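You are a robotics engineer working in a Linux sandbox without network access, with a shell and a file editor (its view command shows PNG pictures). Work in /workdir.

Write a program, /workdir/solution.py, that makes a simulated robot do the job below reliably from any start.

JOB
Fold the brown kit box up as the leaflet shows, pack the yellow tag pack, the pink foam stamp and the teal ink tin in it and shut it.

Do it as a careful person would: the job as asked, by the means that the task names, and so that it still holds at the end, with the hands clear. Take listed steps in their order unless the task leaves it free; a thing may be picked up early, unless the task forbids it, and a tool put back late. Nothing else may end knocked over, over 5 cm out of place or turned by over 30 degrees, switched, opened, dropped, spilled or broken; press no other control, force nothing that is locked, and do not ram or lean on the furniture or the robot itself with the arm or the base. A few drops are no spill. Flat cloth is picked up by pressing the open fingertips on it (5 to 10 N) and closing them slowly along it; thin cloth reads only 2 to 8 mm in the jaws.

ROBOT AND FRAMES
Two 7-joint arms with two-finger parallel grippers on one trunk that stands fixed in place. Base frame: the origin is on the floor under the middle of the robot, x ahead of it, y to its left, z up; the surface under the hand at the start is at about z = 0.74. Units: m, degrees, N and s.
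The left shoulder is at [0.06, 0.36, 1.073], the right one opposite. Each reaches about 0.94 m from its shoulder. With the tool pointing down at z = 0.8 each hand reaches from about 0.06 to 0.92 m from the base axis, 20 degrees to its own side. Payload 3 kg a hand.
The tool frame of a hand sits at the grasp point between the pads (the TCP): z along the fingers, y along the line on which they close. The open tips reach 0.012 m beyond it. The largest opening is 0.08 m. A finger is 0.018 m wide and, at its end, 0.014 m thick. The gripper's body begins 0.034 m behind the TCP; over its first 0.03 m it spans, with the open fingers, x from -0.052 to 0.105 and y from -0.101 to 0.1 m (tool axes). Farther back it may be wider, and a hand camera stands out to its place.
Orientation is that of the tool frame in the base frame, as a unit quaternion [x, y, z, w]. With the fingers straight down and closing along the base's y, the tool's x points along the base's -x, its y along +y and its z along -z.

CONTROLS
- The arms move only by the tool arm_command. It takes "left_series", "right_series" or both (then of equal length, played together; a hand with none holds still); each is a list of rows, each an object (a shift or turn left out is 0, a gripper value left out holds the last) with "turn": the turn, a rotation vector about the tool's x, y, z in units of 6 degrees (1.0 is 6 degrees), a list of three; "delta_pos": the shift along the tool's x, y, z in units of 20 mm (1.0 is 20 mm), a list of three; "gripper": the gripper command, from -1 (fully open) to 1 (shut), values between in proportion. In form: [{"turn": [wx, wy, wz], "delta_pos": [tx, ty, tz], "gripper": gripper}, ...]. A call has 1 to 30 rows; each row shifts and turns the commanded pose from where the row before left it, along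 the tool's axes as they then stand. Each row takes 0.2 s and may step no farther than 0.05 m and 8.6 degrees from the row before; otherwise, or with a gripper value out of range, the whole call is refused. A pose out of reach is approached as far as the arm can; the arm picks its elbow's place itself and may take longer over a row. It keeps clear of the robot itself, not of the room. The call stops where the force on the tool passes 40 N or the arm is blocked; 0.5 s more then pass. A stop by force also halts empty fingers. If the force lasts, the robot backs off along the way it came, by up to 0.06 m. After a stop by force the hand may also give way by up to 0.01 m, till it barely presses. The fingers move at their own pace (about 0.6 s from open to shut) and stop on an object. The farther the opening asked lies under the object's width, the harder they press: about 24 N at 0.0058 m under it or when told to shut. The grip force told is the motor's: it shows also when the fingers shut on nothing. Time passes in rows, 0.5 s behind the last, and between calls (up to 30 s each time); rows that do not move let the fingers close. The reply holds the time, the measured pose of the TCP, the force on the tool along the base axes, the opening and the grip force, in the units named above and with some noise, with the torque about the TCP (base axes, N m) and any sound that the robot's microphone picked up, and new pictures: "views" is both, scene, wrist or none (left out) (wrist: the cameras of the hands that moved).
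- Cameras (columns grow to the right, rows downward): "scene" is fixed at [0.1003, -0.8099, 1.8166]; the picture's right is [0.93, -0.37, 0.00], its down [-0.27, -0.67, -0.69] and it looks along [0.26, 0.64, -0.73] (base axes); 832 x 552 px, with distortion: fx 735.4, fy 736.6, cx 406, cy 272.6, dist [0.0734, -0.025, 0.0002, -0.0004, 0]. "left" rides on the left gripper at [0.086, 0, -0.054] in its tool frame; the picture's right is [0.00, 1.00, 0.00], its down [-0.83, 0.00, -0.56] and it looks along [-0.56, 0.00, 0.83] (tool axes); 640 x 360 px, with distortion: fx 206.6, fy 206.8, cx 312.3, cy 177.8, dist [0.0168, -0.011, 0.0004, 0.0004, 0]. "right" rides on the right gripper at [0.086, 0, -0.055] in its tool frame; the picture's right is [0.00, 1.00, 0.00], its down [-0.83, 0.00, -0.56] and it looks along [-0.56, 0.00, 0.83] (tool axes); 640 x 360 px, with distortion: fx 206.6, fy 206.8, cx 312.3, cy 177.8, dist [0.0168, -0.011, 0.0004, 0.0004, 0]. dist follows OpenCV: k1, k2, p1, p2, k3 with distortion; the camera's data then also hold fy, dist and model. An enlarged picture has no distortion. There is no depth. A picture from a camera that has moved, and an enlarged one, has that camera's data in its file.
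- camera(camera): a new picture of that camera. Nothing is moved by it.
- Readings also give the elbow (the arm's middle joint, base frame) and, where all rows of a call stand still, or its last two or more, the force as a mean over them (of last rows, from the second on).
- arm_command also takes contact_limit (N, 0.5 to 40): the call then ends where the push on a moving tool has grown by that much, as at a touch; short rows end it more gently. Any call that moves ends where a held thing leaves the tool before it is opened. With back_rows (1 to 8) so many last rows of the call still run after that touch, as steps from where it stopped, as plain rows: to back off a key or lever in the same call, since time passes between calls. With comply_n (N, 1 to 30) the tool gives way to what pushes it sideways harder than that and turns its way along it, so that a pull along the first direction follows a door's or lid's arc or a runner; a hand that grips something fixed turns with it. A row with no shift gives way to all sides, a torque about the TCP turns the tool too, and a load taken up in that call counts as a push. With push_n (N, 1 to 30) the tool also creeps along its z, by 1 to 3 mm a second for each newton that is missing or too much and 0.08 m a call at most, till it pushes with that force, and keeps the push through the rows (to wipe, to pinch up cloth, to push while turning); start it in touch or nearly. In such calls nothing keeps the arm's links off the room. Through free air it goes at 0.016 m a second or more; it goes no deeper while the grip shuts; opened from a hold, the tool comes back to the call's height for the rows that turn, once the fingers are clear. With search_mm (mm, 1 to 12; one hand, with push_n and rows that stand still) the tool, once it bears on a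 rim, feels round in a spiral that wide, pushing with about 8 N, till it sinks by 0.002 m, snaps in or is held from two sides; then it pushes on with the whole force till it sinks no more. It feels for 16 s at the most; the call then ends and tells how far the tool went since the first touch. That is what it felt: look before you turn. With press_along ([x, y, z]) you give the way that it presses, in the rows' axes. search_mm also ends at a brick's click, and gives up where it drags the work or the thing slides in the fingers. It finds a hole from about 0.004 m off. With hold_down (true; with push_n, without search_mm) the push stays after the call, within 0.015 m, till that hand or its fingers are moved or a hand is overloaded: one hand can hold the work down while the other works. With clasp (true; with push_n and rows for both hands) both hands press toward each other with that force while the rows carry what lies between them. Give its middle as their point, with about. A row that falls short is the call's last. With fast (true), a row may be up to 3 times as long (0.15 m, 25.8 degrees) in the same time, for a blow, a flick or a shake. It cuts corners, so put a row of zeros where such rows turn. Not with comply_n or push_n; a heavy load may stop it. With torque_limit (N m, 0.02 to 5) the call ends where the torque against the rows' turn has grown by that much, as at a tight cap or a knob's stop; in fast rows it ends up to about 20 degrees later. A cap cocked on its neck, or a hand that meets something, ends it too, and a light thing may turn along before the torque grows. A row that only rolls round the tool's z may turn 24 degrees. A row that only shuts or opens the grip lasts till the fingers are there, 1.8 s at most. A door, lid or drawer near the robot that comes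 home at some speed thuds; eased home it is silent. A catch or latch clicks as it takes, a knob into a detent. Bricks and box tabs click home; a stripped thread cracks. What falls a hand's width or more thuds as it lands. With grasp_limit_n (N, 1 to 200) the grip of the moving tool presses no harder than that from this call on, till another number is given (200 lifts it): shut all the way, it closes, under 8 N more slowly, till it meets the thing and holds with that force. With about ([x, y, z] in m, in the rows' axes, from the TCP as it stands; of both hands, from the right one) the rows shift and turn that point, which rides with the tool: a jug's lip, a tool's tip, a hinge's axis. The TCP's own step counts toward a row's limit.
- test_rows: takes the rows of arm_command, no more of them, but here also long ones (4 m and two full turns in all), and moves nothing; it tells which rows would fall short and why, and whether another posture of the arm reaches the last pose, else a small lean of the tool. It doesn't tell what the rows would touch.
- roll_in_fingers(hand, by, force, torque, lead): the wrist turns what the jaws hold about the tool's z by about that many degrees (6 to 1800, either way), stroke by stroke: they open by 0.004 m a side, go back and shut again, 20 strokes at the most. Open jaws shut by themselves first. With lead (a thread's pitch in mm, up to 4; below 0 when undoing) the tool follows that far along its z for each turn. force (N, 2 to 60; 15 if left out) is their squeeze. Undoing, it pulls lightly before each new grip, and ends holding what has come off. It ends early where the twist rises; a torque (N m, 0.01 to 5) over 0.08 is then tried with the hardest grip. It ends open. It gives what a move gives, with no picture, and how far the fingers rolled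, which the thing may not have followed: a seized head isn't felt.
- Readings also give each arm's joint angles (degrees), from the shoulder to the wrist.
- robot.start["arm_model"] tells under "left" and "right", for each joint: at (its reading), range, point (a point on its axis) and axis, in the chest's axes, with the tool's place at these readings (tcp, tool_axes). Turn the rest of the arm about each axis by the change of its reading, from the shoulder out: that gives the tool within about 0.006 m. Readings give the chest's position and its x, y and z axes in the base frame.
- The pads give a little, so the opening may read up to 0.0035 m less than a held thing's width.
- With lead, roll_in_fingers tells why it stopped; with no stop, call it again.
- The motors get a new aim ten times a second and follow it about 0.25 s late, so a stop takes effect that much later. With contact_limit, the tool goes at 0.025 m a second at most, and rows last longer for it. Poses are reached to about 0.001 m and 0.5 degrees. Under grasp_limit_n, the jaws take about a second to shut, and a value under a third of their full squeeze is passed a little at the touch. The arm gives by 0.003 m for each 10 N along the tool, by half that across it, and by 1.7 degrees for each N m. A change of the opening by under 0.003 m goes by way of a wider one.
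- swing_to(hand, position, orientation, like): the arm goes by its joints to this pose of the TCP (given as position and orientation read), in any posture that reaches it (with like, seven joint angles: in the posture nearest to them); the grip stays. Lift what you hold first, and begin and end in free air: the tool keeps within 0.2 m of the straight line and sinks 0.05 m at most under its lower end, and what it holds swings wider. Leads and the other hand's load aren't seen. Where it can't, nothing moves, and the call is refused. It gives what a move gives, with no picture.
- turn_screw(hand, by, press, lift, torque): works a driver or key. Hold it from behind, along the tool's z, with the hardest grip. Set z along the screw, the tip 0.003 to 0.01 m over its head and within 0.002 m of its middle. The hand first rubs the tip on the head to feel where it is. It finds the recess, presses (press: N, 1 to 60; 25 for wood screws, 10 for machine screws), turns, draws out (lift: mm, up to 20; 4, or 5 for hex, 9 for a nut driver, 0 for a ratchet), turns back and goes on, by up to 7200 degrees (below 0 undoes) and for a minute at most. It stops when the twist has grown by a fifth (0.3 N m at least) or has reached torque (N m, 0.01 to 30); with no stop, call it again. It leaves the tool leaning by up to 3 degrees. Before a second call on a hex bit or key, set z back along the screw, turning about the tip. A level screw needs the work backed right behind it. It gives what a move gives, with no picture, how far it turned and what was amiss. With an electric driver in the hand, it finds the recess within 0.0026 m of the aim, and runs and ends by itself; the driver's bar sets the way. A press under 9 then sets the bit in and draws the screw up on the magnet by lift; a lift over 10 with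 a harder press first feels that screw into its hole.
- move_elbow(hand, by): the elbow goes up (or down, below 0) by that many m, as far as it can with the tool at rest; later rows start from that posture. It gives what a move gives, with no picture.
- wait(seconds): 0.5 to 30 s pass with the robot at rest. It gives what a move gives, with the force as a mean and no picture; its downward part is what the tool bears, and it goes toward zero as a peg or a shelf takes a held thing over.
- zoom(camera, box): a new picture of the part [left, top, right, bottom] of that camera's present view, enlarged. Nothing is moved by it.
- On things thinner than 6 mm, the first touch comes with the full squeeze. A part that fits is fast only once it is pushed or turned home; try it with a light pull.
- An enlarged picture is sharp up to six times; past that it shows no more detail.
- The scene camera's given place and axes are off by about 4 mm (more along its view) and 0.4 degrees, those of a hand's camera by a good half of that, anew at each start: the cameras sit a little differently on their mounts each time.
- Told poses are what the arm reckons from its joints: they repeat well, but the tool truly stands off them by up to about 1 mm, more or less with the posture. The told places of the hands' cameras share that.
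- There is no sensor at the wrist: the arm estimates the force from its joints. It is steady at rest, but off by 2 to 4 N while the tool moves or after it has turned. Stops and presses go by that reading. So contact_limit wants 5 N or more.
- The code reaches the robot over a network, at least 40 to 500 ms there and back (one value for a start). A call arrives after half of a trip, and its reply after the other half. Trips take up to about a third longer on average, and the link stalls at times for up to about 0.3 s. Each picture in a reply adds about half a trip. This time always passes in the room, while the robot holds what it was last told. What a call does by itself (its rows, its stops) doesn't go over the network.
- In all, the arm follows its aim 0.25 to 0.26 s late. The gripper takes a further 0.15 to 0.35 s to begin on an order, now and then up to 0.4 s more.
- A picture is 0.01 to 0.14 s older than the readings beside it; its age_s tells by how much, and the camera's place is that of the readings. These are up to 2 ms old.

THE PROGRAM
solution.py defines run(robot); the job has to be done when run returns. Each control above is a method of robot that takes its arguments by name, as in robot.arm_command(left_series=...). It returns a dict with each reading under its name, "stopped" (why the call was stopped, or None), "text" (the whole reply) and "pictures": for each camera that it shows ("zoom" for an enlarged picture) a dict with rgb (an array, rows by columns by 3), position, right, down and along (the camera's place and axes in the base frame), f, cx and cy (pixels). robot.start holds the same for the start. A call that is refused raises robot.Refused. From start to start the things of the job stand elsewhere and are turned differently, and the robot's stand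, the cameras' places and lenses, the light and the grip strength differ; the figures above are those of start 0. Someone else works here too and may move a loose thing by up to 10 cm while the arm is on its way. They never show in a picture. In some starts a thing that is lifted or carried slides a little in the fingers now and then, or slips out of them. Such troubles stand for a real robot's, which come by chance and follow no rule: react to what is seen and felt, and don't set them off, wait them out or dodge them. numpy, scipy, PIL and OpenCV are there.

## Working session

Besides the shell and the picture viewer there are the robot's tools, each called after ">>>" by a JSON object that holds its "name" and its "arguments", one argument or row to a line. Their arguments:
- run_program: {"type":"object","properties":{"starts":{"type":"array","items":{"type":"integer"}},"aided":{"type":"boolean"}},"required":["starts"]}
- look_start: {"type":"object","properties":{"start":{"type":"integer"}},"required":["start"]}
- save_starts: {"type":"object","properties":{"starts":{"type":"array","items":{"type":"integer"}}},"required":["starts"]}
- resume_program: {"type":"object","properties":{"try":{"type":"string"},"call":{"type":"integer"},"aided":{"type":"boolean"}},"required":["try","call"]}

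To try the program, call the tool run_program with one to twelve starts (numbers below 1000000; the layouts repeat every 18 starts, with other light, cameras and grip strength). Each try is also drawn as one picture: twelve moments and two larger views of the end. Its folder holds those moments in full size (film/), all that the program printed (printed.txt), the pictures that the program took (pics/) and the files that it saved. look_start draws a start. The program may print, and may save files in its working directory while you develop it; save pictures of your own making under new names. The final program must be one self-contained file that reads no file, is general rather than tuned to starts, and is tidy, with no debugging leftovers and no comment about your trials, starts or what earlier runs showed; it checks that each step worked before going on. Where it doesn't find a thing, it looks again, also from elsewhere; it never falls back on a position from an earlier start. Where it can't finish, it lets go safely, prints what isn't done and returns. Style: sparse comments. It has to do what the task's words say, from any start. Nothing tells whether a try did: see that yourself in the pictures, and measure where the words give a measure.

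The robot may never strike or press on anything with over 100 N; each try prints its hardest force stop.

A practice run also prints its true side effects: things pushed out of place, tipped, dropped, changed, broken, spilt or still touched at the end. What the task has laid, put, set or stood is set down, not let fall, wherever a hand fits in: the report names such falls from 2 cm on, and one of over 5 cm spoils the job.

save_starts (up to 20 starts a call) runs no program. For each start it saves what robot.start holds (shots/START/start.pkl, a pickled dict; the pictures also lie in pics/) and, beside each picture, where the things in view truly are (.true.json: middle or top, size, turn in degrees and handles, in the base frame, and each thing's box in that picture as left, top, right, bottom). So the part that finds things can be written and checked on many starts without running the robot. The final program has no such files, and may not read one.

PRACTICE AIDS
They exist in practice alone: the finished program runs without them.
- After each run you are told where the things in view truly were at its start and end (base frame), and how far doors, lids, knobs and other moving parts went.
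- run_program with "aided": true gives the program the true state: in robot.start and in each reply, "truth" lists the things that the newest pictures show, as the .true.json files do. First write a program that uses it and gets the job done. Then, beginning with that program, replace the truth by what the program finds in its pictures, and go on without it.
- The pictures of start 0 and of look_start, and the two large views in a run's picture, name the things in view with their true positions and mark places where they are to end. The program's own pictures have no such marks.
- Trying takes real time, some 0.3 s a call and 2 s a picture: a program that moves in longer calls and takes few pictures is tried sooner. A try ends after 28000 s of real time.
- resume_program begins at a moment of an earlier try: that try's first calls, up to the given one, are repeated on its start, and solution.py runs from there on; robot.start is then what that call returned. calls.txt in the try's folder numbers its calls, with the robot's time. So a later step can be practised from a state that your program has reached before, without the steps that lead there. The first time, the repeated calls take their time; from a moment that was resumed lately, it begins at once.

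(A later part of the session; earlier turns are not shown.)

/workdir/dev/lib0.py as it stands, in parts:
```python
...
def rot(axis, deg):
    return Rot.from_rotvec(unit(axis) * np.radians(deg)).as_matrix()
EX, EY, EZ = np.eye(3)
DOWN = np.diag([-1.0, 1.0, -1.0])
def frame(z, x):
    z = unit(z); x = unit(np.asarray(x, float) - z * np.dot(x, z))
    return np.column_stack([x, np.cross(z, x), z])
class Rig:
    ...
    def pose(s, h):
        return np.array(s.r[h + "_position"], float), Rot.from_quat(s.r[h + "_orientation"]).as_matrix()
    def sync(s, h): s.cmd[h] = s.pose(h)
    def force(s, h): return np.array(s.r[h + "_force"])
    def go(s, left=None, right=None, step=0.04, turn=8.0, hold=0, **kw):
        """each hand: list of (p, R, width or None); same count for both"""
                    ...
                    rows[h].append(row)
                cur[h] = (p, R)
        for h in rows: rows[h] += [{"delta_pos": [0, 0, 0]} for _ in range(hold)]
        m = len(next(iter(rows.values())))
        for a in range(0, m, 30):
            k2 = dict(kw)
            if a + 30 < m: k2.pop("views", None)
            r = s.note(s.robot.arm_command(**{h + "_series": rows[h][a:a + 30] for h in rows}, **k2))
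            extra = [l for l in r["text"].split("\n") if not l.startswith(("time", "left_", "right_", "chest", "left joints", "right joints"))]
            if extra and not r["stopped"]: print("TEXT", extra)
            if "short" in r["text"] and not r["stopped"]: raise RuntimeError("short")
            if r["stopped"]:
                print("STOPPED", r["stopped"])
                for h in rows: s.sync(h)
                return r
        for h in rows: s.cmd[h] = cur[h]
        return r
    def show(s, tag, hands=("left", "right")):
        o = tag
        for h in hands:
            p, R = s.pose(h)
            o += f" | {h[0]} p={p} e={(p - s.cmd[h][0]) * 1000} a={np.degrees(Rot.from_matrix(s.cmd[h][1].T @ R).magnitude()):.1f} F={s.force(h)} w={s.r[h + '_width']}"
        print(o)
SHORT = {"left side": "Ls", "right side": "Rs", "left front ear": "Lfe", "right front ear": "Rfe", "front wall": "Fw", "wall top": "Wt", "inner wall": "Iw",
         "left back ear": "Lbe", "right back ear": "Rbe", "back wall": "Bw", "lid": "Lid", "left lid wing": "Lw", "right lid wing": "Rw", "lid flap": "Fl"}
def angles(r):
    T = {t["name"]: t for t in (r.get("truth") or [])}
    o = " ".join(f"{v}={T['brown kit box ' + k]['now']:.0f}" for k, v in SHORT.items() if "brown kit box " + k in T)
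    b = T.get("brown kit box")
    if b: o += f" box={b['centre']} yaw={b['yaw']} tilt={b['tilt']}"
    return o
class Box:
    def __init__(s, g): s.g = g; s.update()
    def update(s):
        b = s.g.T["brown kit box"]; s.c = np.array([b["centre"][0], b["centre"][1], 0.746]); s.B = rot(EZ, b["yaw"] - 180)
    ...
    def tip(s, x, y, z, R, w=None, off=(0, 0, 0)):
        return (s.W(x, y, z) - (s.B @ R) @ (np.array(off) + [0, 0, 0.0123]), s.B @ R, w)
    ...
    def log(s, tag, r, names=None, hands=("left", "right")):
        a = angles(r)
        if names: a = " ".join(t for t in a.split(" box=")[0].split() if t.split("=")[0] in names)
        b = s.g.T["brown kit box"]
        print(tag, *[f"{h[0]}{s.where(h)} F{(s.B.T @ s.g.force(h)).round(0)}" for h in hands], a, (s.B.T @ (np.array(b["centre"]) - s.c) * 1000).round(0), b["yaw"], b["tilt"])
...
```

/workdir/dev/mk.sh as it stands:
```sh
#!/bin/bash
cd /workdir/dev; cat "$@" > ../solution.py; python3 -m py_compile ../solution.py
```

>>> {"name": "run_program", "arguments": {
  "starts": [3],
  "aided": true
}}

```text
start 3: the program ran to its end; ended at 104 s after 33 calls; force stops 1, the hardest at 40 N; side effects: kit box is still touched; picture: runs/011_start3/film.png
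truly, at the start (base frame, m): brown kit box middle [0.609, -0.034, 0.747], turned -177.0 degrees; yellow tag pack middle [0.66, 0.283, 0.755], turned 99.0 degrees; brown kit box inside top [0.609, -0.035, 0.749], turned -177.0 degrees; pink foam stamp middle [0.553, 0.217, 0.756], turned -99.0 degrees; teal ink tin middle [0.542, 0.294, 0.756], turned -83.0 degrees; brown kit box right side middle [0.491, -0.039, 0.747], turned to 0.0 degrees (shut 90.0, open 0.0); brown kit box right front ear middle [0.486, 0.068, 0.747], turned to -0.0 degrees (shut 90.0, open 0.0); brown kit box right back ear middle [0.496, -0.147, 0.747], turned to 0.0 degrees (shut 90.0, open 0.0); brown kit box inner wall middle [0.601, 0.134, 0.747], turned to -0.0 degrees (shut 90.0, open 0.0); brown kit box wall top middle [0.602, 0.104, 0.747], turned to -0.0 degrees (shut 90.0, open 0.0); brown kit box front wall middle [0.604, 0.074, 0.747], turned to -0.0 degrees (shut 90.0, open 0.0); brown kit box back wall middle [0.614, -0.142, 0.747], turned to -0.0 degrees (shut 90.0, open 0.0); brown kit box right lid wing middle [0.512, -0.253, 0.747], turned to 0.0 degrees (shut 90.0, open 0.0); brown kit box left front ear middle [0.722, 0.079, 0.747], turned to -0.0 degrees (shut 90.0, open 0.0); brown kit box lid middle [0.619, -0.245, 0.747], turned to 0.0 degrees (shut 90.0, open 0.0); black work board middle [0.7, -0.051, 0.743], turned -87.0 degrees
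truly, at the end (base frame, m): brown kit box middle [0.615, -0.035, 0.747], turned -176.0 degrees; yellow tag pack middle [0.66, 0.283, 0.755], turned 99.0 degrees; brown kit box inside top [0.615, -0.037, 0.749], turned -176.0 degrees; pink foam stamp middle [0.553, 0.217, 0.756], turned -99.0 degrees; teal ink tin middle [0.542, 0.294, 0.756], turned -83.0 degrees; black work board middle [0.7, -0.051, 0.743], turned -87.0 degrees; brown kit box left side middle [0.733, -0.027, 0.748], turned to 1.1 degrees (shut 90.0, open 0.0); brown kit box right side middle [0.497, -0.043, 0.748], turned to 0.7 degrees (shut 90.0, open 0.0); brown kit box left front ear middle [0.726, 0.08, 0.748], turned to 0.0 degrees (shut 90.0, open 0.0); brown kit box front wall middle [0.608, 0.073, 0.747], turned to 0.0 degrees (shut 90.0, open 0.0); brown kit box right back ear middle [0.504, -0.15, 0.748], turned to 0.0 degrees (shut 90.0, open 0.0); brown kit box wall top middle [0.606, 0.103, 0.747], turned to -0.0 degrees (shut 90.0, open 0.0); brown kit box left back ear middle [0.739, -0.135, 0.748], turned to 0.0 degrees (shut 90.0, open 0.0); brown kit box back wall middle [0.622, -0.143, 0.747], turned to 0.0 degrees (shut 90.0, open 0.0); brown kit box right front ear middle [0.49, 0.065, 0.748], turned to -0.0 degrees (shut 90.0, open 0.0); brown kit box inner wall middle [0.604, 0.132, 0.747], turned to -0.0 degrees (shut 90.0, open 0.0)
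truly, parts that move: brown kit box right side turns from 90 (shut) to 0 (open) degrees: 0 at the start, 0 to 3 on the way, 0.7 at the end; brown kit box right front ear turns from 90 (shut) to 0 (open) degrees: -0 at the start, -0 to -0 on the way, -0 at the end; brown kit box right back ear turns from 90 (shut) to 0 (open) degrees: 0 at the start, 0 to 0 on the way, 0 at the end; brown kit box inner wall turns from 90 (shut) to 0 (open) degrees: -0 at the start, -0 to -0 on the way, -0 at the end; brown kit box wall top turns from 90 (shut) to 0 (open) degrees: -0 at the start, -0 to -0 on the way, -0 at the end; brown kit box front wall turns from 90 (shut) to 0 (open) degrees: -0 at the start, -0 to -0 on the way, 0 at the end; brown kit box back wall turns from 90 (shut) to 0 (open) degrees: -0 at the start, -0 to 0.2 on the way, 0 at the end; brown kit box right lid wing turns from 90 (shut) to 0 (open) degrees: 0 at the start, 0 to 0 on the way, 0 at the end
] -176.0 0
TEXT ['stops so far: 1, the hardest at 40 N']
th 60 l[67.2 19.5  7.1] F[0. 0. 4.] r[-125.3  -20.1   41.1] F[-0.  0.  0.] Rs=1 [ 6. -1.  1.] -176.0 0
TEXT ['stops so far: 1, the hardest at 40 N']
down l[67.1 19.5  7.1] F[0. 0. 4.] r[-126.4  -19.9   24.9] F[ 1. -0.  2.] Rs=1 [ 6. -1.  1.] -176.0 0
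TEXT ['stops so far: 1, the hardest at 40 N']
x -0.105 l[67.1 19.5  7.1] F[1. 0. 4.] r[-113.9  -19.8   24.9] F[1. 0. 1.] Rs=1 Rfe=-0 [ 6. -1.  1.] -176.0 0
TEXT ['stops so far: 1, the hardest at 40 N']
x -0.093 l[67.1 19.5  7.1] F[0. 0. 5.] r[-101.6  -20.1   24.5] F[-2. -0.  1.] Rs=1 Rfe=-0 [ 6. -1.  1.] -176.0 0
TEXT ['stops so far: 1, the hardest at 40 N']
off l[67.1 19.5  7.1] F[ 1. -0.  3.] r[-158.6  -20.4   25.1] F[-0. -2.  1.] Rs=1 [ 6. -1.  1.] -176.0 0
wait l[67.1 19.5  7.1] F[ 1. -0.  3.] r[-158.6  -20.4   25.1] F[-0. -2.  1.] Rs=1 [ 6. -1.  1.] -176.0 0
TEXT ['stops so far: 1, the hardest at 40 N']
TEXT ['stops so far: 1, the hardest at 40 N']
TEXT ['stops so far: 1, the hardest at 40 N']
x -0.08 l[66.9 19.9  7. ] F[-0.  1.  5.] r[-89.8 -19.6  29.5] F[ 1. -1.  0.] Rs=1 Rfe=-0 [ 6. -1.  1.] -176.0 0
TEXT ['stops so far: 1, the hardest at 40 N']
off l[66.9 19.8  7.1] F[ 1. -0.  4.] r[-159.4  -20.4   29.8] F[ 0. -1.  1.] Rs=1 [ 6. -1.  1.] -176.0 0
wait l[66.9 19.8  7.1] F[ 1. -0.  4.] r[-159.4  -20.4   29.8] F[ 0. -1.  1.] Rs=1 [ 6. -1.  1.] -176.0 0
TEXT ['stops so far: 1, the hardest at 40 N']
TEXT ['stops so far: 1, the hardest at 40 N']
TEXT ['stops so far: 1, the hardest at 40 N']
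x -0.065 l[66.9 19.8  7.1] F[-0. -0.  4.] r[-89.1 -19.7  29.6] F[-0.  0.  1.] Rs=1 Rfe=-0 [ 6. -1.  1.] -176.0 0
TEXT ['stops so far: 1, the hardest at 40 N']
off l[66.9 19.8  7.1] F[ 1. -1.  4.] r[-173.3  -20.7   30.2] F[ 1. -0.  1.] Rs=1 [ 6. -1.  1.] -176.0 0
wait l[66.9 19.8  7.1] F[ 1. -1.  4.] r[-173.3  -20.7   30.2] F[ 1. -0.  1.] Rs=1 [ 6. -1.  1.] -176.0 0
TEXT ['stops so far: 1, the hardest at 40 N']
TEXT ['stops so far: 1, the hardest at 40 N']
TEXT ['stops so far: 1, the hardest at 40 N']
x -0.055 l[66.8 19.8  7.1] F[ 0. -0.  4.] r[-88.8 -20.1  30.3] F[ 1. -1. -0.] Rs=1 Rfe=-0 [ 6. -1.  1.] -176.0 0
TEXT ['stops so far: 1, the hardest at 40 N']
off l[66.8 19.8  7.1] F[ 0. -1.  4.] r[-183.8  -19.9   29.6] F[ 1. -1.  0.] Rs=1 [ 6. -1.  1.] -176.0 0
wait l[66.8 19.8  7.1] F[ 0. -1.  4.] r[-183.8  -19.9   29.6] F[ 1. -1.  0.] Rs=1 [ 6. -1.  1.] -176.0 0
wait l[66.8 19.8  7.1] F[ 0. -1.  4.] r[-183.8  -19.9   29.6] F[ 1. -1.  0.] Rs=1 [ 6. -1.  1.] -176.0 0
```

```bash
cd /workdir; grep -v "stops so far" runs/011_start3/printed.txt | head -12; head -12 runs/011_start3/calls.txt
```

```text
hold l[65.2 19.9  6.7] F[-8.  4. 22.] r[-157.7  -19.6    0. ] F[ 2. -1.  0.] Rs=0 [0. 0. 1.] -177.0 0
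STOPPED stopped in row 6 (left hand): the force on the tool passed its limit at 40 N (the readings are from after the stop); the commanded pose is now the measured one
push l[66.8 19.6  7.3] F[ 0. -1.  2.] r[-151.3  -20.5    0.2] F[1. 0. 1.] Rs=0 [ 2. -0.  1.] -177.0 0
th 5 l[67.6 19.4  7.1] F[ 1. -1.  4.] r[-147.4  -19.5    3.1] F[-1. -1.  2.] Rs=1 [ 6. -1.  1.] -176.0 0
th 10 l[67.8 19.6  7.5] F[ 2. -1.  4.] r[-146.6  -19.6    8.1] F[-2. -2.  0.] Rs=3 [ 6. -1.  2.] -176.0 1
th 20 l[67.3 19.6  7.1] F[1. 0. 4.] r[-143.8  -19.7   17.1] F[ 0. -1.  1.] Rs=1 [ 6. -1.  1.] -176.0 0
th 30 l[67.3 19.6  7.1] F[1. 0. 4.] r[-140.4  -20.3   25.8] F[0. 0. 1.] Rs=1 [ 6. -1.  1.] -176.0 0
th 40 l[67.2 19.6  7.1] F[1. 0. 4.] r[-135.7  -19.7   33.5] F[ 0. -1.  1.] Rs=1 [ 6. -1.  1.] -176.0 0
th 50 l[67.2 19.6  7.1] F[1. 0. 4.] r[-131.9  -20.4   36. ] F[-0.  1.  1.] Rs=1 [ 6. -1.  1.] -176.0 0
th 60 l[67.2 19.5  7.1] F[0. 0. 4.] r[-125.3  -20.1   41.1] F[-0.  0.  0.] Rs=1 [ 6. -1.  1.] -176.0 0
down l[67.1 19.5  7.1] F[0. 0. 4.] r[-126.4  -19.9   24.9] F[ 1. -0.  2.] Rs=1 [ 6. -1.  1.] -176.0 0
x -0.105 l[67.1 19.5  7.1] F[1. 0. 4.] r[-113.9  -19.8   24.9] F[1. 0. 1.] Rs=1 Rfe=-0 [ 6. -1.  1.] -176.0 0
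1 2.9 s arm_command
2 4.7 s arm_command
3 6.0 s arm_command
4 8.5 s arm_command
5 10.2 s arm_command
6 11.4 s arm_command
7 12.4 s arm_command
8 13.7 s arm_command
9 15.1 s arm_command
10 16.2 s arm_command
11 17.2 s arm_command
12 18.4 s arm_command
```

```bash
cd /workdir/dev && python3 - <<'EOF'
s=open('lib0.py').read()
s=s.replace('"left joints", "right joints"))]','"left joints", "right joints", "stops so far"))]')
s=s.replace('''        for h in rows: s.cmd[h] = cur[h]
        return r
''','''        for h in rows: s.cmd[h] = cur[h]
        for h in rows:
            e = np.linalg.norm(s.pose(h)[0] - cur[h][0]); f = np.linalg.norm(s.force(h))
            if e > 0.004 + f * 0.0007:
                print("SHORT", h, round(e * 1000), round(f)); s.sync(h)
        return r
    def goo(s, left=None, right=None, **kw):
        """as go, but after a stop both hands return to their aims"""
        old = dict(s.cmd)
        r = s.go(left=left, right=right, **kw)
        for _ in range(2):
            if not r["stopped"]: break
            s.sync("left"); s.sync("right")
            last = lambda w, h: old[h] if w is None else (w[-1] if isinstance(w, list) else w)
            r = s.go(left=last(left, "left"), right=last(right, "right"), **{**kw, "step": min(kw.get("step", 0.04), 0.002)})
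        return r
''')
s=s.replace('print("STOPPED", r["stopped"])','print("STOPPED", r["stopped"][:90])')
open('lib0.py','w').write(s)
EOF
cat > e5.py <<'EOF'
def run(robot):
    g = Rig(robot); b = Box(g); tip = b.tip
    RL = rot(EX, -27) @ frame(-EZ, EY)
    Y = 0.0
    g.go(left=tip(0.0, 0.2, 0.2, frame(-EZ, EY), 0.0), right=tip(-0.165, Y, 0.15, DOWN, 0.0))
    g.go(left=tip(0.065, 0.03, 0.10, RL, 0.0))
    r = g.go(left=tip(0.065, 0.03, 0.012, RL), right=tip(-0.16, Y, 0.006, DOWN), views="both")
    r = g.goo(left=tip(0.065, 0.03, 0.0, RL), right=tip(-0.158, Y, -0.0007, DOWN), step=0.002, hold=1); b.log("hold", r, ["Rs"])
    off = (-0.009, 0, 0); d = 0.008
    r = g.goo(right=tip(-0.145 + d, Y, -0.0005, DOWN, off=off), step=0.001); b.log("push", r, ["Rs"])
    for th in (5, 10, 20, 30, 40, 50, 60):
        t = np.radians(th); L = 0.0535 - d * (1 if th < 45 else 0.6)
        r = g.goo(right=tip(-0.0914 - L * np.cos(t), Y, 0.0535 * np.sin(t) - 0.0005 - (0.004 if th > 45 else 0), DOWN, off=off), step=0.003); b.log(f"th {th}", r, ["Rs"])
    r = g.goo(right=tip(-0.15, Y, 0.04, DOWN, off=off), step=0.01); b.log(f"off", r, ["Rs"])
    Y = -0.075
    for x in (-0.093, -0.08, -0.065, -0.052):
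        g.goo(right=tip(-0.15, Y, 0.005, DOWN, off=off), step=0.01)
        g.goo(right=[tip(-0.13, Y, 0.008, DOWN, off=off), tip(-0.11, Y, 0.022, DOWN, off=off), tip(-0.093, Y, 0.03, DOWN, off=off)], step=0.005)
        r = g.goo(right=tip(x, Y, 0.03, DOWN, off=off), step=0.003); b.log(f"x {x}", r, ["Rs", "Rfe"])
        r = g.goo(right=tip(-0.15, Y, 0.03, DOWN, off=off), step=0.01); b.log(f"off", r, ["Rs"], [])
        b.log("wait", robot.wait(seconds=3), ["Rs"], [])
    b.log("wait", robot.wait(seconds=30), ["Rs"], [])
EOF
./mk.sh lib0.py e5.py
```

```text
(no output)
```

>>> {"name": "run_program", "arguments": {
  "starts": [3],
  "aided": true
}}

```text
start 3: the program ran to its end; ended at 102 s after 34 calls; force stops 0; side effects: kit box is still touched; picture: runs/012_start3/film.png
truly, at the start (base frame, m): brown kit box middle [0.609, -0.034, 0.747], turned -177.0 degrees; yellow tag pack middle [0.66, 0.283, 0.755], turned 99.0 degrees; brown kit box inside top [0.609, -0.035, 0.749], turned -177.0 degrees; pink foam stamp middle [0.553, 0.217, 0.756], turned -99.0 degrees; teal ink tin middle [0.542, 0.294, 0.756], turned -83.0 degrees; brown kit box right side middle [0.491, -0.039, 0.747], turned to 0.0 degrees (shut 90.0, open 0.0); brown kit box right front ear middle [0.486, 0.068, 0.747], turned to -0.0 degrees (shut 90.0, open 0.0); brown kit box right back ear middle [0.496, -0.147, 0.747], turned to 0.0 degrees (shut 90.0, open 0.0); brown kit box inner wall middle [0.601, 0.134, 0.747], turned to -0.0 degrees (shut 90.0, open 0.0); brown kit box wall top middle [0.602, 0.104, 0.747], turned to -0.0 degrees (shut 90.0, open 0.0); brown kit box front wall middle [0.604, 0.074, 0.747], turned to -0.0 degrees (shut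 90.0, open 0.0); brown kit box back wall middle [0.614, -0.142, 0.747], turned to -0.0 degrees (shut 90.0, open 0.0); brown kit box right lid wing middle [0.512, -0.253, 0.747], turned to 0.0 degrees (shut 90.0, open 0.0); brown kit box left front ear middle [0.722, 0.079, 0.747], turned to -0.0 degrees (shut 90.0, open 0.0); brown kit box lid middle [0.619, -0.245, 0.747], turned to 0.0 degrees (shut 90.0, open 0.0); black work board middle [0.7, -0.051, 0.743], turned -87.0 degrees
truly, at the end (base frame, m): brown kit box middle [0.612, -0.035, 0.747], turned -177.0 degrees; yellow tag pack middle [0.66, 0.283, 0.755], turned 99.0 degrees; brown kit box inside top [0.612, -0.036, 0.749], turned -177.0 degrees; pink foam stamp middle [0.553, 0.217, 0.756], turned -99.0 degrees; teal ink tin middle [0.542, 0.294, 0.756], turned -83.0 degrees; black work board middle [0.7, -0.051, 0.743], turned -87.0 degrees; brown kit box left side middle [0.73, -0.028, 0.748], turned to 1.1 degrees (shut 90.0, open 0.0); brown kit box right back ear middle [0.5, -0.149, 0.747], turned to 0.0 degrees (shut 90.0, open 0.0); brown kit box left front ear middle [0.724, 0.079, 0.748], turned to 0.0 degrees (shut 90.0, open 0.0); brown kit box right side middle [0.494, -0.041, 0.747], turned to 0.0 degrees (shut 90.0, open 0.0); brown kit box front wall middle [0.606, 0.073, 0.747], turned to 0.0 degrees (shut 90.0, open 0.0); brown kit box wall top middle [0.604, 0.103, 0.748], turned to -0.0 degrees (shut 90.0, open 0.0); brown kit box inner wall middle [0.603, 0.133, 0.748], turned to -0.0 degrees (shut 90.0, open 0.0); brown kit box left back ear middle [0.736, -0.136, 0.748], turned to 0.0 degrees (shut 90.0, open 0.0); brown kit box right lid wing middle [0.517, -0.255, 0.748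], turned to 0.0 degrees (shut 90.0, open 0.0); brown kit box back wall middle [0.618, -0.143, 0.748], turned to 0.0 degrees (shut 90.0, open 0.0)
truly, parts that move: brown kit box right side turns from 90 (shut) to 0 (open) degrees: 0 at the start, 0 to 9.6 on the way, 0 at the end; brown kit box right front ear turns from 90 (shut) to 0 (open) degrees: -0 at the start, -0 to -0 on the way, 0 at the end; brown kit box right back ear turns from 90 (shut) to 0 (open) degrees: 0 at the start, 0 to 0 on the way, 0 at the end; brown kit box inner wall turns from 90 (shut) to 0 (open) degrees: -0 at the start, -0 to -0 on the way, -0 at the end; brown kit box wall top turns from 90 (shut) to 0 (open) degrees: -0 at the start, -0 to -0 on the way, -0 at the end; brown kit box front wall turns from 90 (shut) to 0 (open) degrees: -0 at the start, -0 to 0.1 on the way, 0 at the end; brown kit box back wall turns from 90 (shut) to 0 (open) degrees: -0 at the start, -0 to 0.3 on the way, 0 at the end; brown kit box right lid wing turns from 90 (shut) to 0 (open) degrees: 0 at the start, 0 to 0.1 on the way, 0 at the end
hold l[64.8 29.9  6.7] F[-6.  2. 13.] r[-159.5    0.1   -0.1] F[ 3. -1.  2.] Rs=-0 [0. 0. 1.] -177.0 0
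push l[66.9 30.1  6.6] F[-1.  1. 12.] r[-150.3    0.3    0.1] F[-7. -1.  7.] Rs=0 [ 3. -0.  1.] -177.0 0
th 5 l[67.4 30.1  6.6] F[ 1.  0. 11.] r[-150.    -0.3    2.6] F[-5. -1.  0.] Rs=3 [ 3. -0.  1.] -177.0 0
th 10 l[67.6 30.1  6.8] F[ 1. -0. 11.] r[-149.5   -0.8    6.3] F[-4. -1. -0.] Rs=6 [ 3. -0.  1.] -177.0 0
th 20 l[68.5 30.3  7.4] F[ 3.  1. 11.] r[-147.7   -0.9   15.9] F[-6. -0. -1.] Rs=10 [ 4. -0.  3.] -177.0 1
th 30 l[68.1 30.3  6.9] F[ 2.  1. 10.] r[-141.1    0.2   26.8] F[ 1. -1. -0.] Rs=-0 [ 4. -0.  1.] -177.0 0
th 40 l[68.1 30.3  6.9] F[ 2.  1. 11.] r[-137.3   -0.2   33.6] F[0. 1. 0.] Rs=-0 [ 4. -0.  1.] -177.0 0
th 50 l[67.9 30.3  6.9] F[ 2.  1. 11.] r[-133.     0.2   36.6] F[0. 0. 0.] Rs=-0 [ 4. -0.  1.] -177.0 0
th 60 l[67.9 30.3  6.9] F[ 2.  1. 11.] r[-126.5   -0.4   42. ] F[ 0. -0.  1.] Rs=-0 [ 4. -0.  1.] -177.0 0
off l[67.9 30.3  6.9] F[ 2.  1. 10.] r[-160.6   -0.1   40.1] F[ 0. -1.  1.] Rs=-0 [ 4. -0.  1.] -177.0 0
x -0.093 l[67.4 30.1  6.9] F[ 2.  1. 10.] r[-104.2  -74.7   29.7] F[ 0. -0.  1.] Rs=-0 [ 4. -0.  1.] -177.0 0
off Rs=0 [ 4. -0.  1.] -177.0 0
wait Rs=0 [ 4. -0.  1.] -177.0 0
x -0.08 l[67.2 30.1  6.9] F[ 1.  1. 11.] r[-91.4 -74.9  30.3] F[ 0. -2.  1.] Rs=0 [ 3. -0.  1.] -177.0 0
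off Rs=0 [ 3. -0.  1.] -177.0 0
wait Rs=0 [ 3. -0.  1.] -177.0 0
x -0.065 l[67.  30.   6.9] F[ 2.  0. 10.] r[-76.6 -75.   30.3] F[-0. -0.  1.] Rs=0 [ 3. -0.  1.] -177.0 0
off Rs=0 [ 3. -1.  1.] -177.0 0
wait Rs=0 [ 3. -1.  1.] -177.0 0
x -0.052 l[67.1 29.7  6.9] F[ 1.  1. 10.] r[-63.4 -75.5  30.1] F[ 1. -1.  0.] Rs=0 [ 3. -1.  1.] -177.0 0
off Rs=0 [ 3. -1.  1.] -177.0 0
wait Rs=0 [ 3. -1.  1.] -177.0 0
wait Rs=0 [ 3. -1.  1.] -177.0 0
```

```bash
cd /workdir/dev && cat > e7.py <<'EOF'
def run(robot):
    g = Rig(robot); b = Box(g); tip = b.tip
    RL = rot(EY, 8) @ DOWN
    g.go(left=tip(0.0, 0.2, 0.15, DOWN, 0.0), right=tip(-0.2, -0.25, 0.15, DOWN, 0.0))
    r = g.go(left=tip(0.0, 0.0, 0.01, DOWN, 0.05))
    r = g.goo(left=tip(0.0, 0.0, 0.001, DOWN), step=0.002, hold=1); b.log("press", r, ["Rs"], ["left"])
    r = g.goo(left=tip(-0.025, 0.0, 0.001, DOWN), step=0.004); b.log("drag", r, ["Rs"], ["left"])
    r = g.goo(left=tip(-0.05, 0.0, 0.001, DOWN), step=0.008); b.log("drag", r, ["Rs"], ["left"])
    r = g.go(left=tip(-0.05, 0.0, 0.02, DOWN, 0.0), views="both"); b.update()
    g.go(left=tip(0.0, 0.065, 0.012, RL))
    r = g.goo(left=tip(0.0, 0.065, -0.001, RL), step=0.002, hold=1); b.log("hold", r, ["Rs"], ["left"])
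    Y = -0.065
    R = rot(EX, 12) @ frame(-EZ, -EY) @ np.eye(3)
    R = rot(EY, -6) @ R
    sg = 1 if (R[:, 1] @ EX) < 0 else -1
    off = (0, sg * 0.04, 0)
    g.go(right=tip(-0.16, Y, 0.08, R, 0.08, off=off))
    g.go(right=tip(-0.15, Y, 0.006, R, off=off), views="both")
    r = g.goo(right=tip(-0.15, Y, -0.0025, R, off=off), step=0.002); b.log("low", r, ["Rs"])
    r = g.goo(right=tip(-0.141, Y, -0.0025, R, off=off), step=0.002); b.log("push", r, ["Rs"])
    for th in (8, 16, 24, 32):
        t = np.radians(th); L = 0.0535 - 0.005
        r = g.goo(right=tip(-0.0914 - L * np.cos(t), Y, 0.0535 * np.sin(t) - 0.003, R, off=off), step=0.003); b.log(f"th {th}", r, ["Rs"])
    r = g.goo(right=tip(-0.15, Y, 0.025, R, off=off), step=0.01); b.log(f"off", r, ["Rs"], [])
    r = g.goo(right=tip(-0.15, Y, -0.002, R, off=off), step=0.004)
    r = g.goo(right=tip(-0.14, Y, -0.002, R, off=off), step=0.002); b.log("push", r, ["Rs"])
    for th in (20, 30, 45, 60):
        t = np.radians(th); L = 0.0535 - 0.005
        r = g.goo(right=tip(-0.0914 - L * np.cos(t), Y, 0.044 * np.sin(t) - 0.004, R, off=off), step=0.003); b.log(f"th {th}", r, ["Rs"])
    r = g.goo(right=tip(-0.15, Y, 0.03, R, off=off), step=0.01); b.log(f"off", r, ["Rs"], [])
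    for x in (-0.093, -0.08, -0.065, -0.052):
        g.goo(right=tip(-0.15, Y, 0.012, R, off=off), step=0.01)
        g.goo(right=[tip(-0.13, Y, 0.014, R, off=off), tip(-0.11, Y, 0.025, R, off=off), tip(-0.093, Y, 0.032, R, off=off)], step=0.005)
        r = g.goo(right=tip(x, Y, 0.032, R, off=off), step=0.003); b.log(f"x {x}", r, ["Rs", "Rfe"])
        r = g.goo(right=tip(-0.14, Y, 0.032, R, off=off), step=0.01); b.log(f"off", r, ["Rs"], [])
        b.log("wait", robot.wait(seconds=3), ["Rs"], [])
    b.log("wait", robot.wait(seconds=30), ["Rs"], [])
EOF
./mk.sh lib0.py e7.py
```

```text
(no output)
```

>>> {"name": "run_program", "arguments": {
  "starts": [3],
  "aided": true
}}

```text
start 3: the program ran to its end; ended at 116 s after 45 calls; force stops 0; side effects: kit box is still touched; picture: runs/013_start3/film.png
truly, at the start (base frame, m): brown kit box middle [0.609, -0.034, 0.747], turned -177.0 degrees; yellow tag pack middle [0.66, 0.283, 0.755], turned 99.0 degrees; brown kit box inside top [0.609, -0.035, 0.749], turned -177.0 degrees; pink foam stamp middle [0.553, 0.217, 0.756], turned -99.0 degrees; teal ink tin middle [0.542, 0.294, 0.756], turned -83.0 degrees; brown kit box right side middle [0.491, -0.039, 0.747], turned to 0.0 degrees (shut 90.0, open 0.0); brown kit box right front ear middle [0.486, 0.068, 0.747], turned to -0.0 degrees (shut 90.0, open 0.0); brown kit box right back ear middle [0.496, -0.147, 0.747], turned to 0.0 degrees (shut 90.0, open 0.0); brown kit box inner wall middle [0.601, 0.134, 0.747], turned to -0.0 degrees (shut 90.0, open 0.0); brown kit box wall top middle [0.602, 0.104, 0.747], turned to -0.0 degrees (shut 90.0, open 0.0); brown kit box front wall middle [0.604, 0.074, 0.747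], turned to -0.0 degrees (shut 90.0, open 0.0); brown kit box back wall middle [0.614, -0.142, 0.747], turned to -0.0 degrees (shut 90.0, open 0.0); brown kit box right lid wing middle [0.512, -0.253, 0.747], turned to 0.0 degrees (shut 90.0, open 0.0); brown kit box left front ear middle [0.722, 0.079, 0.747], turned to -0.0 degrees (shut 90.0, open 0.0); brown kit box lid middle [0.619, -0.245, 0.747], turned to 0.0 degrees (shut 90.0, open 0.0); black work board middle [0.7, -0.051, 0.743], turned -87.0 degrees
truly, at the end (base frame, m): brown kit box middle [0.597, -0.036, 0.747], turned -175.0 degrees; yellow tag pack middle [0.66, 0.283, 0.755], turned 99.0 degrees; brown kit box inside top [0.597, -0.038, 0.749], turned -175.0 degrees; pink foam stamp middle [0.553, 0.217, 0.756], turned -99.0 degrees; teal ink tin middle [0.542, 0.294, 0.756], turned -83.0 degrees; brown kit box front wall middle [0.588, 0.072, 0.747], turned to 0.0 degrees (shut 90.0, open 0.0); brown kit box right back ear middle [0.489, -0.153, 0.748], turned to 0.0 degrees (shut 90.0, open 0.0); brown kit box wall top middle [0.586, 0.102, 0.747], turned to -0.0 degrees (shut 90.0, open 0.0); brown kit box right side middle [0.479, -0.046, 0.748], turned to 0.1 degrees (shut 90.0, open 0.0); brown kit box inner wall middle [0.583, 0.131, 0.747], turned to -0.0 degrees (shut 90.0, open 0.0); brown kit box back wall middle [0.606, -0.144, 0.747], turned to 0.0 degrees (shut 90.0, open 0.0); brown kit box left front ear middle [0.706, 0.081, 0.748], turned to 0.0 degrees (shut 90.0, open 0.0); brown kit box right front ear middle [0.471, 0.061, 0.748], turned to 0.0 degrees (shut 90.0, open 0.0); brown kit box left side middle [0.715, -0.026, 0.748], turned to 0.0 degrees (shut 90.0, open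 0.0); black work board middle [0.7, -0.051, 0.743], turned -87.0 degrees; brown kit box right lid wing middle [0.508, -0.259, 0.747], turned to 0.0 degrees (shut 90.0, open 0.0)
truly, parts that move: brown kit box right side turns from 90 (shut) to 0 (open) degrees: 0 at the start, 0 to 0.1 on the way, 0.1 at the end; brown kit box right front ear turns from 90 (shut) to 0 (open) degrees: -0 at the start, -0 to -0 on the way, 0 at the end; brown kit box right back ear turns from 90 (shut) to 0 (open) degrees: 0 at the start, 0 to 0 on the way, 0 at the end; brown kit box inner wall turns from 90 (shut) to 0 (open) degrees: -0 at the start, -0 to -0 on the way, -0 at the end; brown kit box wall top turns from 90 (shut) to 0 (open) degrees: -0 at the start, -0 to -0 on the way, -0 at the end; brown kit box front wall turns from 90 (shut) to 0 (open) degrees: -0 at the start, -0 to -0 on the way, 0 at the end; brown kit box back wall turns from 90 (shut) to 0 (open) degrees: -0 at the start, -0 to -0 on the way, 0 at the end; brown kit box right lid wing turns from 90 (shut) to 0 (open) degrees: 0 at the start, 0 to 0 on the way, 0 at the end
press l[ 0.1 -0.8  3.2] F[ 0. -2.  3.] Rs=0 [0. 0. 1.] -177.0 0
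drag l[-24.3  -0.2   2.9] F[4. 0. 5.] Rs=0 [-8. -1.  1.] -177.0 0
drag l[-49.4  -0.6   2.8] F[4. 0. 7.] Rs=0 [-15.  -1.   1.] -176.0 0
hold l[ 0.6 64.6  3.9] F[-4.  3. 13.] Rs=0 [-0. -1.  1.] -176.0 0
low l[ 1.  64.4  3.9] F[-2.  1. 11.] r[-110.3  -64.8    6.4] F[-2.  3. 12.] Rs=0 [ 1. -1.  1.] -176.0 0
push l[ 1.  64.3  3.9] F[-2.  1. 11.] r[-106.4  -65.4    5.3] F[-12.   1.  16.] Rs=0 [ 1. -1.  1.] -176.0 0
th 8 l[ 1.8 64.2  4. ] F[ 0.  0. 10.] r[-100.9  -65.2    8.2] F[-4.  2.  0.] Rs=0 [ 3. -1.  1.] -176.0 0
th 16 l[ 2.  64.1  4. ] F[-0. -0. 10.] r[-99.  -64.8  16.1] F[-2.  2.  0.] Rs=0 [ 3. -1.  1.] -176.0 0
th 24 l[ 2.  64.1  4. ] F[ 0. -0. 10.] r[-96.6 -64.9  23. ] F[-2.  1. -1.] Rs=0 [ 3. -1.  1.] -176.0 0
th 32 l[ 2.  64.1  4. ] F[ 0. -0. 10.] r[-93.  -64.4  29.6] F[-2.  2. -1.] Rs=0 [ 3. -1.  1.] -176.0 0
off Rs=0 [ 3. -1.  1.] -176.0 0
push l[ 2.  64.1  4. ] F[ 0.  0. 10.] r[-102.6  -65.     5.6] F[-7.  3. 11.] Rs=0 [ 3. -1.  1.] -176.0 0
th 20 l[ 2.2 64.   4. ] F[ 1.  1. 10.] r[-97.2 -64.8  15.2] F[ 1.  1. -0.] Rs=0 [ 4. -1.  1.] -175.0 0
th 30 l[ 2.2 64.   4. ] F[ 1.  1. 11.] r[-93.6 -64.6  21.6] F[-2.  1. -1.] Rs=0 [ 4. -1.  1.] -175.0 0
th 45 l[ 2.2 64.   4. ] F[ 1.  0. 11.] r[-85.6 -65.2  30.9] F[-2.  2. -0.] Rs=0 [ 4. -1.  1.] -175.0 0
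th 60 l[ 2.2 64.   4. ] F[ 1.  0. 10.] r[-75.6 -64.9  38.2] F[-1.  2. -1.] Rs=0 [ 4. -1.  1.] -175.0 0
off Rs=0 [ 4. -1.  1.] -175.0 0
x -0.093 l[ 2.2 64.   4. ] F[ 1.  0. 10.] r[-53.5 -64.5  35.9] F[-1.  1.  0.] Rs=0 Rfe=0 [ 4. -1.  1.] -175.0 0
off Rs=0 [ 4. -1.  1.] -175.0 0
wait Rs=0 [ 4. -1.  1.] -175.0 0
x -0.08 l[ 2.2 63.9  4. ] F[ 1.  0. 10.] r[-40.3 -64.9  36.6] F[-0.  2. -0.] Rs=0 Rfe=0 [ 4. -1.  1.] -175.0 0
off Rs=0 [ 4. -1.  1.] -175.0 0
wait Rs=0 [ 4. -1.  1.] -175.0 0
x -0.065 l[ 2.2 63.9  4. ] F[ 2. -0. 10.] r[-25.  -65.1  36.5] F[-1.  1. -1.] Rs=0 Rfe=0 [ 4. -1.  1.] -175.0 0
off Rs=0 [ 4. -1.  1.] -175.0 0
wait Rs=0 [ 4. -1.  1.] -175.0 0
x -0.052 l[ 2.2 63.8  4. ] F[ 1.  0. 10.] r[-12.  -64.7  37.3] F[-3.  1. -0.] Rs=0 Rfe=0 [ 4. -1.  1.] -175.0 0
off Rs=0 [ 4. -1.  1.] -175.0 0
wait Rs=0 [ 4. -1.  1.] -175.0 0
wait Rs=0 [ 4. -1.  1.] -175.0 0
```

```bash
cd /workdir/dev && cat > e8.py <<'EOF'
def run(robot):
    g = Rig(robot); b = Box(g); tip = b.tip
    g.go(left=tip(0.0, 0.35, 0.2, DOWN, 0.0), right=tip(-0.0, -0.1, 0.15, DOWN, 0.0))
    for name, R, x, y, zs in (("card flat", DOWN, 0, -0.06, 0.003), ("card 25", rot(EY, -25) @ DOWN, 0, -0.06, 0.003), ("card 12", rot(EY, -12) @ DOWN, 0, -0.06, 0.003),
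                          ("board flat", DOWN, 0, -0.42, 0.0), ("board 25", rot(EY, -25) @ DOWN, 0, -0.42, 0.0)):
        b.update()
        lean = np.arccos(-R[2, 2]); z0 = zs + 0.0085 * np.sin(lean)
        g.go(right=[tip(x, y, 0.03, R), tip(x, y, z0 + 0.004, R)])
        r = g.goo(right=tip(x, y, z0 - 0.005, R), step=0.002, hold=1); b.log(name, r, ["-"], ["right"])
        for dy in (-0.015, -0.025, -0.01, 0.0):
            r = g.goo(right=tip(x, y + dy, z0 - 0.005, R), step=0.002); b.log(f"   {dy}", r, ["-"], ["right"])
        g.go(right=tip(x, y, 0.03, R))
EOF
./mk.sh lib0.py e8.py
```

```text
(no output)
```

>>> {"name": "run_program", "arguments": {
  "starts": [3],
  "aided": true
}}

```text
start 3: the program ran to its end; ended at 65 s after 39 calls; force stops 3, the hardest at 40 N; side effects: none; picture: runs/014_start3/film.png
truly, at the start (base frame, m): brown kit box middle [0.609, -0.034, 0.747], turned -177.0 degrees; yellow tag pack middle [0.66, 0.283, 0.755], turned 99.0 degrees; brown kit box inside top [0.609, -0.035, 0.749], turned -177.0 degrees; pink foam stamp middle [0.553, 0.217, 0.756], turned -99.0 degrees; teal ink tin middle [0.542, 0.294, 0.756], turned -83.0 degrees; brown kit box right side middle [0.491, -0.039, 0.747], turned to 0.0 degrees (shut 90.0, open 0.0); brown kit box right front ear middle [0.486, 0.068, 0.747], turned to -0.0 degrees (shut 90.0, open 0.0); brown kit box right back ear middle [0.496, -0.147, 0.747], turned to 0.0 degrees (shut 90.0, open 0.0); brown kit box inner wall middle [0.601, 0.134, 0.747], turned to -0.0 degrees (shut 90.0, open 0.0); brown kit box wall top middle [0.602, 0.104, 0.747], turned to -0.0 degrees (shut 90.0, open 0.0); brown kit box front wall middle [0.604, 0.074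, 0.747], turned to -0.0 degrees (shut 90.0, open 0.0); brown kit box back wall middle [0.614, -0.142, 0.747], turned to -0.0 degrees (shut 90.0, open 0.0); brown kit box right lid wing middle [0.512, -0.253, 0.747], turned to 0.0 degrees (shut 90.0, open 0.0); brown kit box left front ear middle [0.722, 0.079, 0.747], turned to -0.0 degrees (shut 90.0, open 0.0); brown kit box lid middle [0.619, -0.245, 0.747], turned to 0.0 degrees (shut 90.0, open 0.0); black work board middle [0.7, -0.051, 0.743], turned -87.0 degrees
truly, at the end (base frame, m): brown kit box middle [0.615, -0.036, 0.747], turned -177.0 degrees; yellow tag pack middle [0.66, 0.283, 0.755], turned 99.0 degrees; brown kit box inside top [0.615, -0.038, 0.749], turned -177.0 degrees; pink foam stamp middle [0.553, 0.217, 0.756], turned -99.0 degrees; teal ink tin middle [0.542, 0.294, 0.756], turned -83.0 degrees; brown kit box lid flap middle [0.633, -0.345, 0.747], turned to 0.0 degrees (shut 90.0, open 0.0); brown kit box lid middle [0.627, -0.247, 0.747], turned to -0.0 degrees (shut 90.0, open 0.0); brown kit box right lid wing middle [0.52, -0.256, 0.748], turned to 0.0 degrees (shut 90.0, open 0.0); brown kit box left lid wing middle [0.734, -0.244, 0.748], turned to 0.0 degrees (shut 90.0, open 0.0); brown kit box inner wall middle [0.605, 0.131, 0.747], turned to -0.0 degrees (shut 90.0, open 0.0); yellow t-shirt middle [0.701, -0.739, 0.773], its own corners (two of the hem, then the upper outer ends) [[0.791, -0.708, 0.75], [0.709, -0.701, 0.741], [0.63, -0.669, 0.745], [0.737, -0.825, 0.741]], the middle of its top edge [0.62, -0.777, 0.754], 20% lying open; brown kit box wall top middle [0.607, 0.102, 0.747], turned to 0.0 degrees (shut 90.0, open 0.0); brown kit box back wall middle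 [0.621, -0.144, 0.747], turned to 0.0 degrees (shut 90.0, open 0.0); brown kit box front wall middle [0.608, 0.072, 0.747], turned to -0.0 degrees (shut 90.0, open 0.0); brown kit box right back ear middle [0.503, -0.15, 0.748], turned to 0.1 degrees (shut 90.0, open 0.0); brown kit box left back ear middle [0.739, -0.136, 0.748], turned to 0.1 degrees (shut 90.0, open 0.0)
truly, parts that move: brown kit box right side turns from 90 (shut) to 0 (open) degrees: 0 at the start, 0 to 0.1 on the way, 0.1 at the end; brown kit box right front ear turns from 90 (shut) to 0 (open) degrees: -0 at the start, -0 to -0 on the way, -0 at the end; brown kit box right back ear turns from 90 (shut) to 0 (open) degrees: 0 at the start, 0 to 0.1 on the way, 0.1 at the end; brown kit box inner wall turns from 90 (shut) to 0 (open) degrees: -0 at the start, -0 to -0 on the way, -0 at the end; brown kit box wall top turns from 90 (shut) to 0 (open) degrees: -0 at the start, -0 to -0 on the way, 0 at the end; brown kit box front wall turns from 90 (shut) to 0 (open) degrees: -0 at the start, -0 to -0 on the way, -0 at the end; brown kit box back wall turns from 90 (shut) to 0 (open) degrees: -0 at the start, -0 to 0.1 on the way, 0 at the end; brown kit box right lid wing turns from 90 (shut) to 0 (open) degrees: 0 at the start, 0 to 0 on the way, 0 at the end
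card flat r[  0.5 -60.1   2.9] F[-4. -2. 12.]  [0. 0. 1.] -177.0 0
   -0.015 r[  1.4 -72.1   2.9] F[2. 3. 9.]  [  1. -10.   1.] -177.0 0
   -0.025 r[  1.4 -81.7   3. ] F[2. 4. 7.]  [  1. -18.   1.] -177.0 0
   -0.01 r[  2.4 -72.4   3. ] F[ 2. -6. 13.]  [ 3. -9.  1.] -177.0 0
   0.0 r[  2.3 -62.3   2.9] F[ 2. -7. 12.]  [ 3. -1.  1.] -177.0 0
card 25 r[  0.1 -60.1   6.6] F[-2. -2. 13.]  [ 1. -0.  1.] -177.0 0
   -0.015 r[  0.2 -71.7   6.6] F[-0.  4. 11.]  [  0. -10.   1.] -177.0 0
   -0.025 r[  0.7 -82.4   6.6] F[-1.  5. 12.]  [  1. -19.   1.] -177.0 0
   -0.01 r[  1.1 -72.6   6.6] F[-3. -4. 14.]  [  1. -10.   1.] -177.0 0
   0.0 r[  0.7 -62.7   6.6] F[-2. -7. 12.]  [ 2. -1.  1.] -177.0 0
card 12 r[  0.2 -59.4   4.7] F[-2. -0. 11.]  [0. 0. 1.] -177.0 0
   -0.015 r[  0.4 -71.1   4.6] F[-0.  5. 11.]  [  0. -10.   1.] -177.0 0
   -0.025 r[  0.3 -82.4   4.9] F[-0.  4.  9.]  [  0. -19.   1.] -177.0 0
   -0.01 r[  1.2 -72.1   4.8] F[-1. -5. 11.]  [  1. -10.   1.] -177.0 0
   0.0 r[  1.1 -61.8   4.6] F[-1. -5. 11.]  [ 2. -1.  1.] -177.0 0
board flat r[  -0.2 -419.9   -0.1] F[-5.  1. 11.]  [0. 0. 1.] -177.0 0
   -0.015 r[   1.2 -429.4    0. ] F[ 0. 10. 12.]  [0. 0. 1.] -177.0 0
STOPPED stopped in row 5 (right hand): the force on the tool passed its limit at 40 N (the reading
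   -0.025 r[   1.9 -441.9    0.2] F[ 1.  8. 10.]  [0. 0. 1.] -177.0 0
   -0.01 r[   0.9 -435.3    0. ] F[ -0. -10.  13.]  [0. 0. 1.] -177.0 0
   0.0 r[   0.9 -424.9   -0.2] F[-0. -7. 12.]  [0. 0. 1.] -177.0 0
board 25 r[  -0.6 -420.4    3.7] F[-3.  1. 15.]  [0. 0. 1.] -177.0 0
STOPPED stopped in row 8 (right hand): the force on the tool passed its limit at 40 N (the reading
   -0.015 r[   0.8 -432.4    3.8] F[-4.  4. 14.]  [0. 0. 1.] -177.0 0
STOPPED stopped in row 4 (right hand): the force on the tool passed its limit at 40 N (the reading
   -0.025 r[   1.2 -442.7    4. ] F[2. 3. 8.]  [0. 0. 1.] -177.0 0
   -0.01 r[   0.9 -435.3    3.9] F[-2. -8. 14.]  [0. 0. 1.] -177.0 0
   0.0 r[   0.7 -426.4    3.7] F[-0. -8. 11.]  [0. 0. 1.] -177.0 0
```

```bash
cd /workdir/dev && python3 - <<'EOF'
s=open('e7.py').read()
a=s.index('    r = g.go(left=tip(0.0, 0.0, 0.01'); e=s.index('    g.go(left=tip(0.0, 0.065, 0.012')
s=s[:a]+'''    RD = rot(EY, 15) @ DOWN
    r = g.go(left=tip(0.0, 0.0, 0.012, RD, 0.0))
    r = g.goo(left=tip(0.0, 0.0, 0.001, RD), step=0.002, hold=1); b.log("press", r, ["Rs"], ["left"])
    r = g.goo(left=tip(-0.07, 0.0, 0.001, RD), step=0.0025); b.log("drag", r, ["Rs"], ["left"])
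    r = g.go(left=tip(-0.067, 0.0, 0.02, RD, 0.0), views="both"); b.update()
'''+s[e:]
s=s.replace('off = (0, sg * 0.04, 0)','off = (0, sg * 0.04, 0); print(sg)')
s=s.replace('g.goo(right=tip(-0.15, Y, -0.0025, R, off=off), step=0.002)','g.goo(right=tip(-0.15, Y, -0.001, R, off=off), step=0.002)')
open('e7.py','w').write(s)
EOF
./mk.sh lib0.py e7.py
```

```text
(no output)
```

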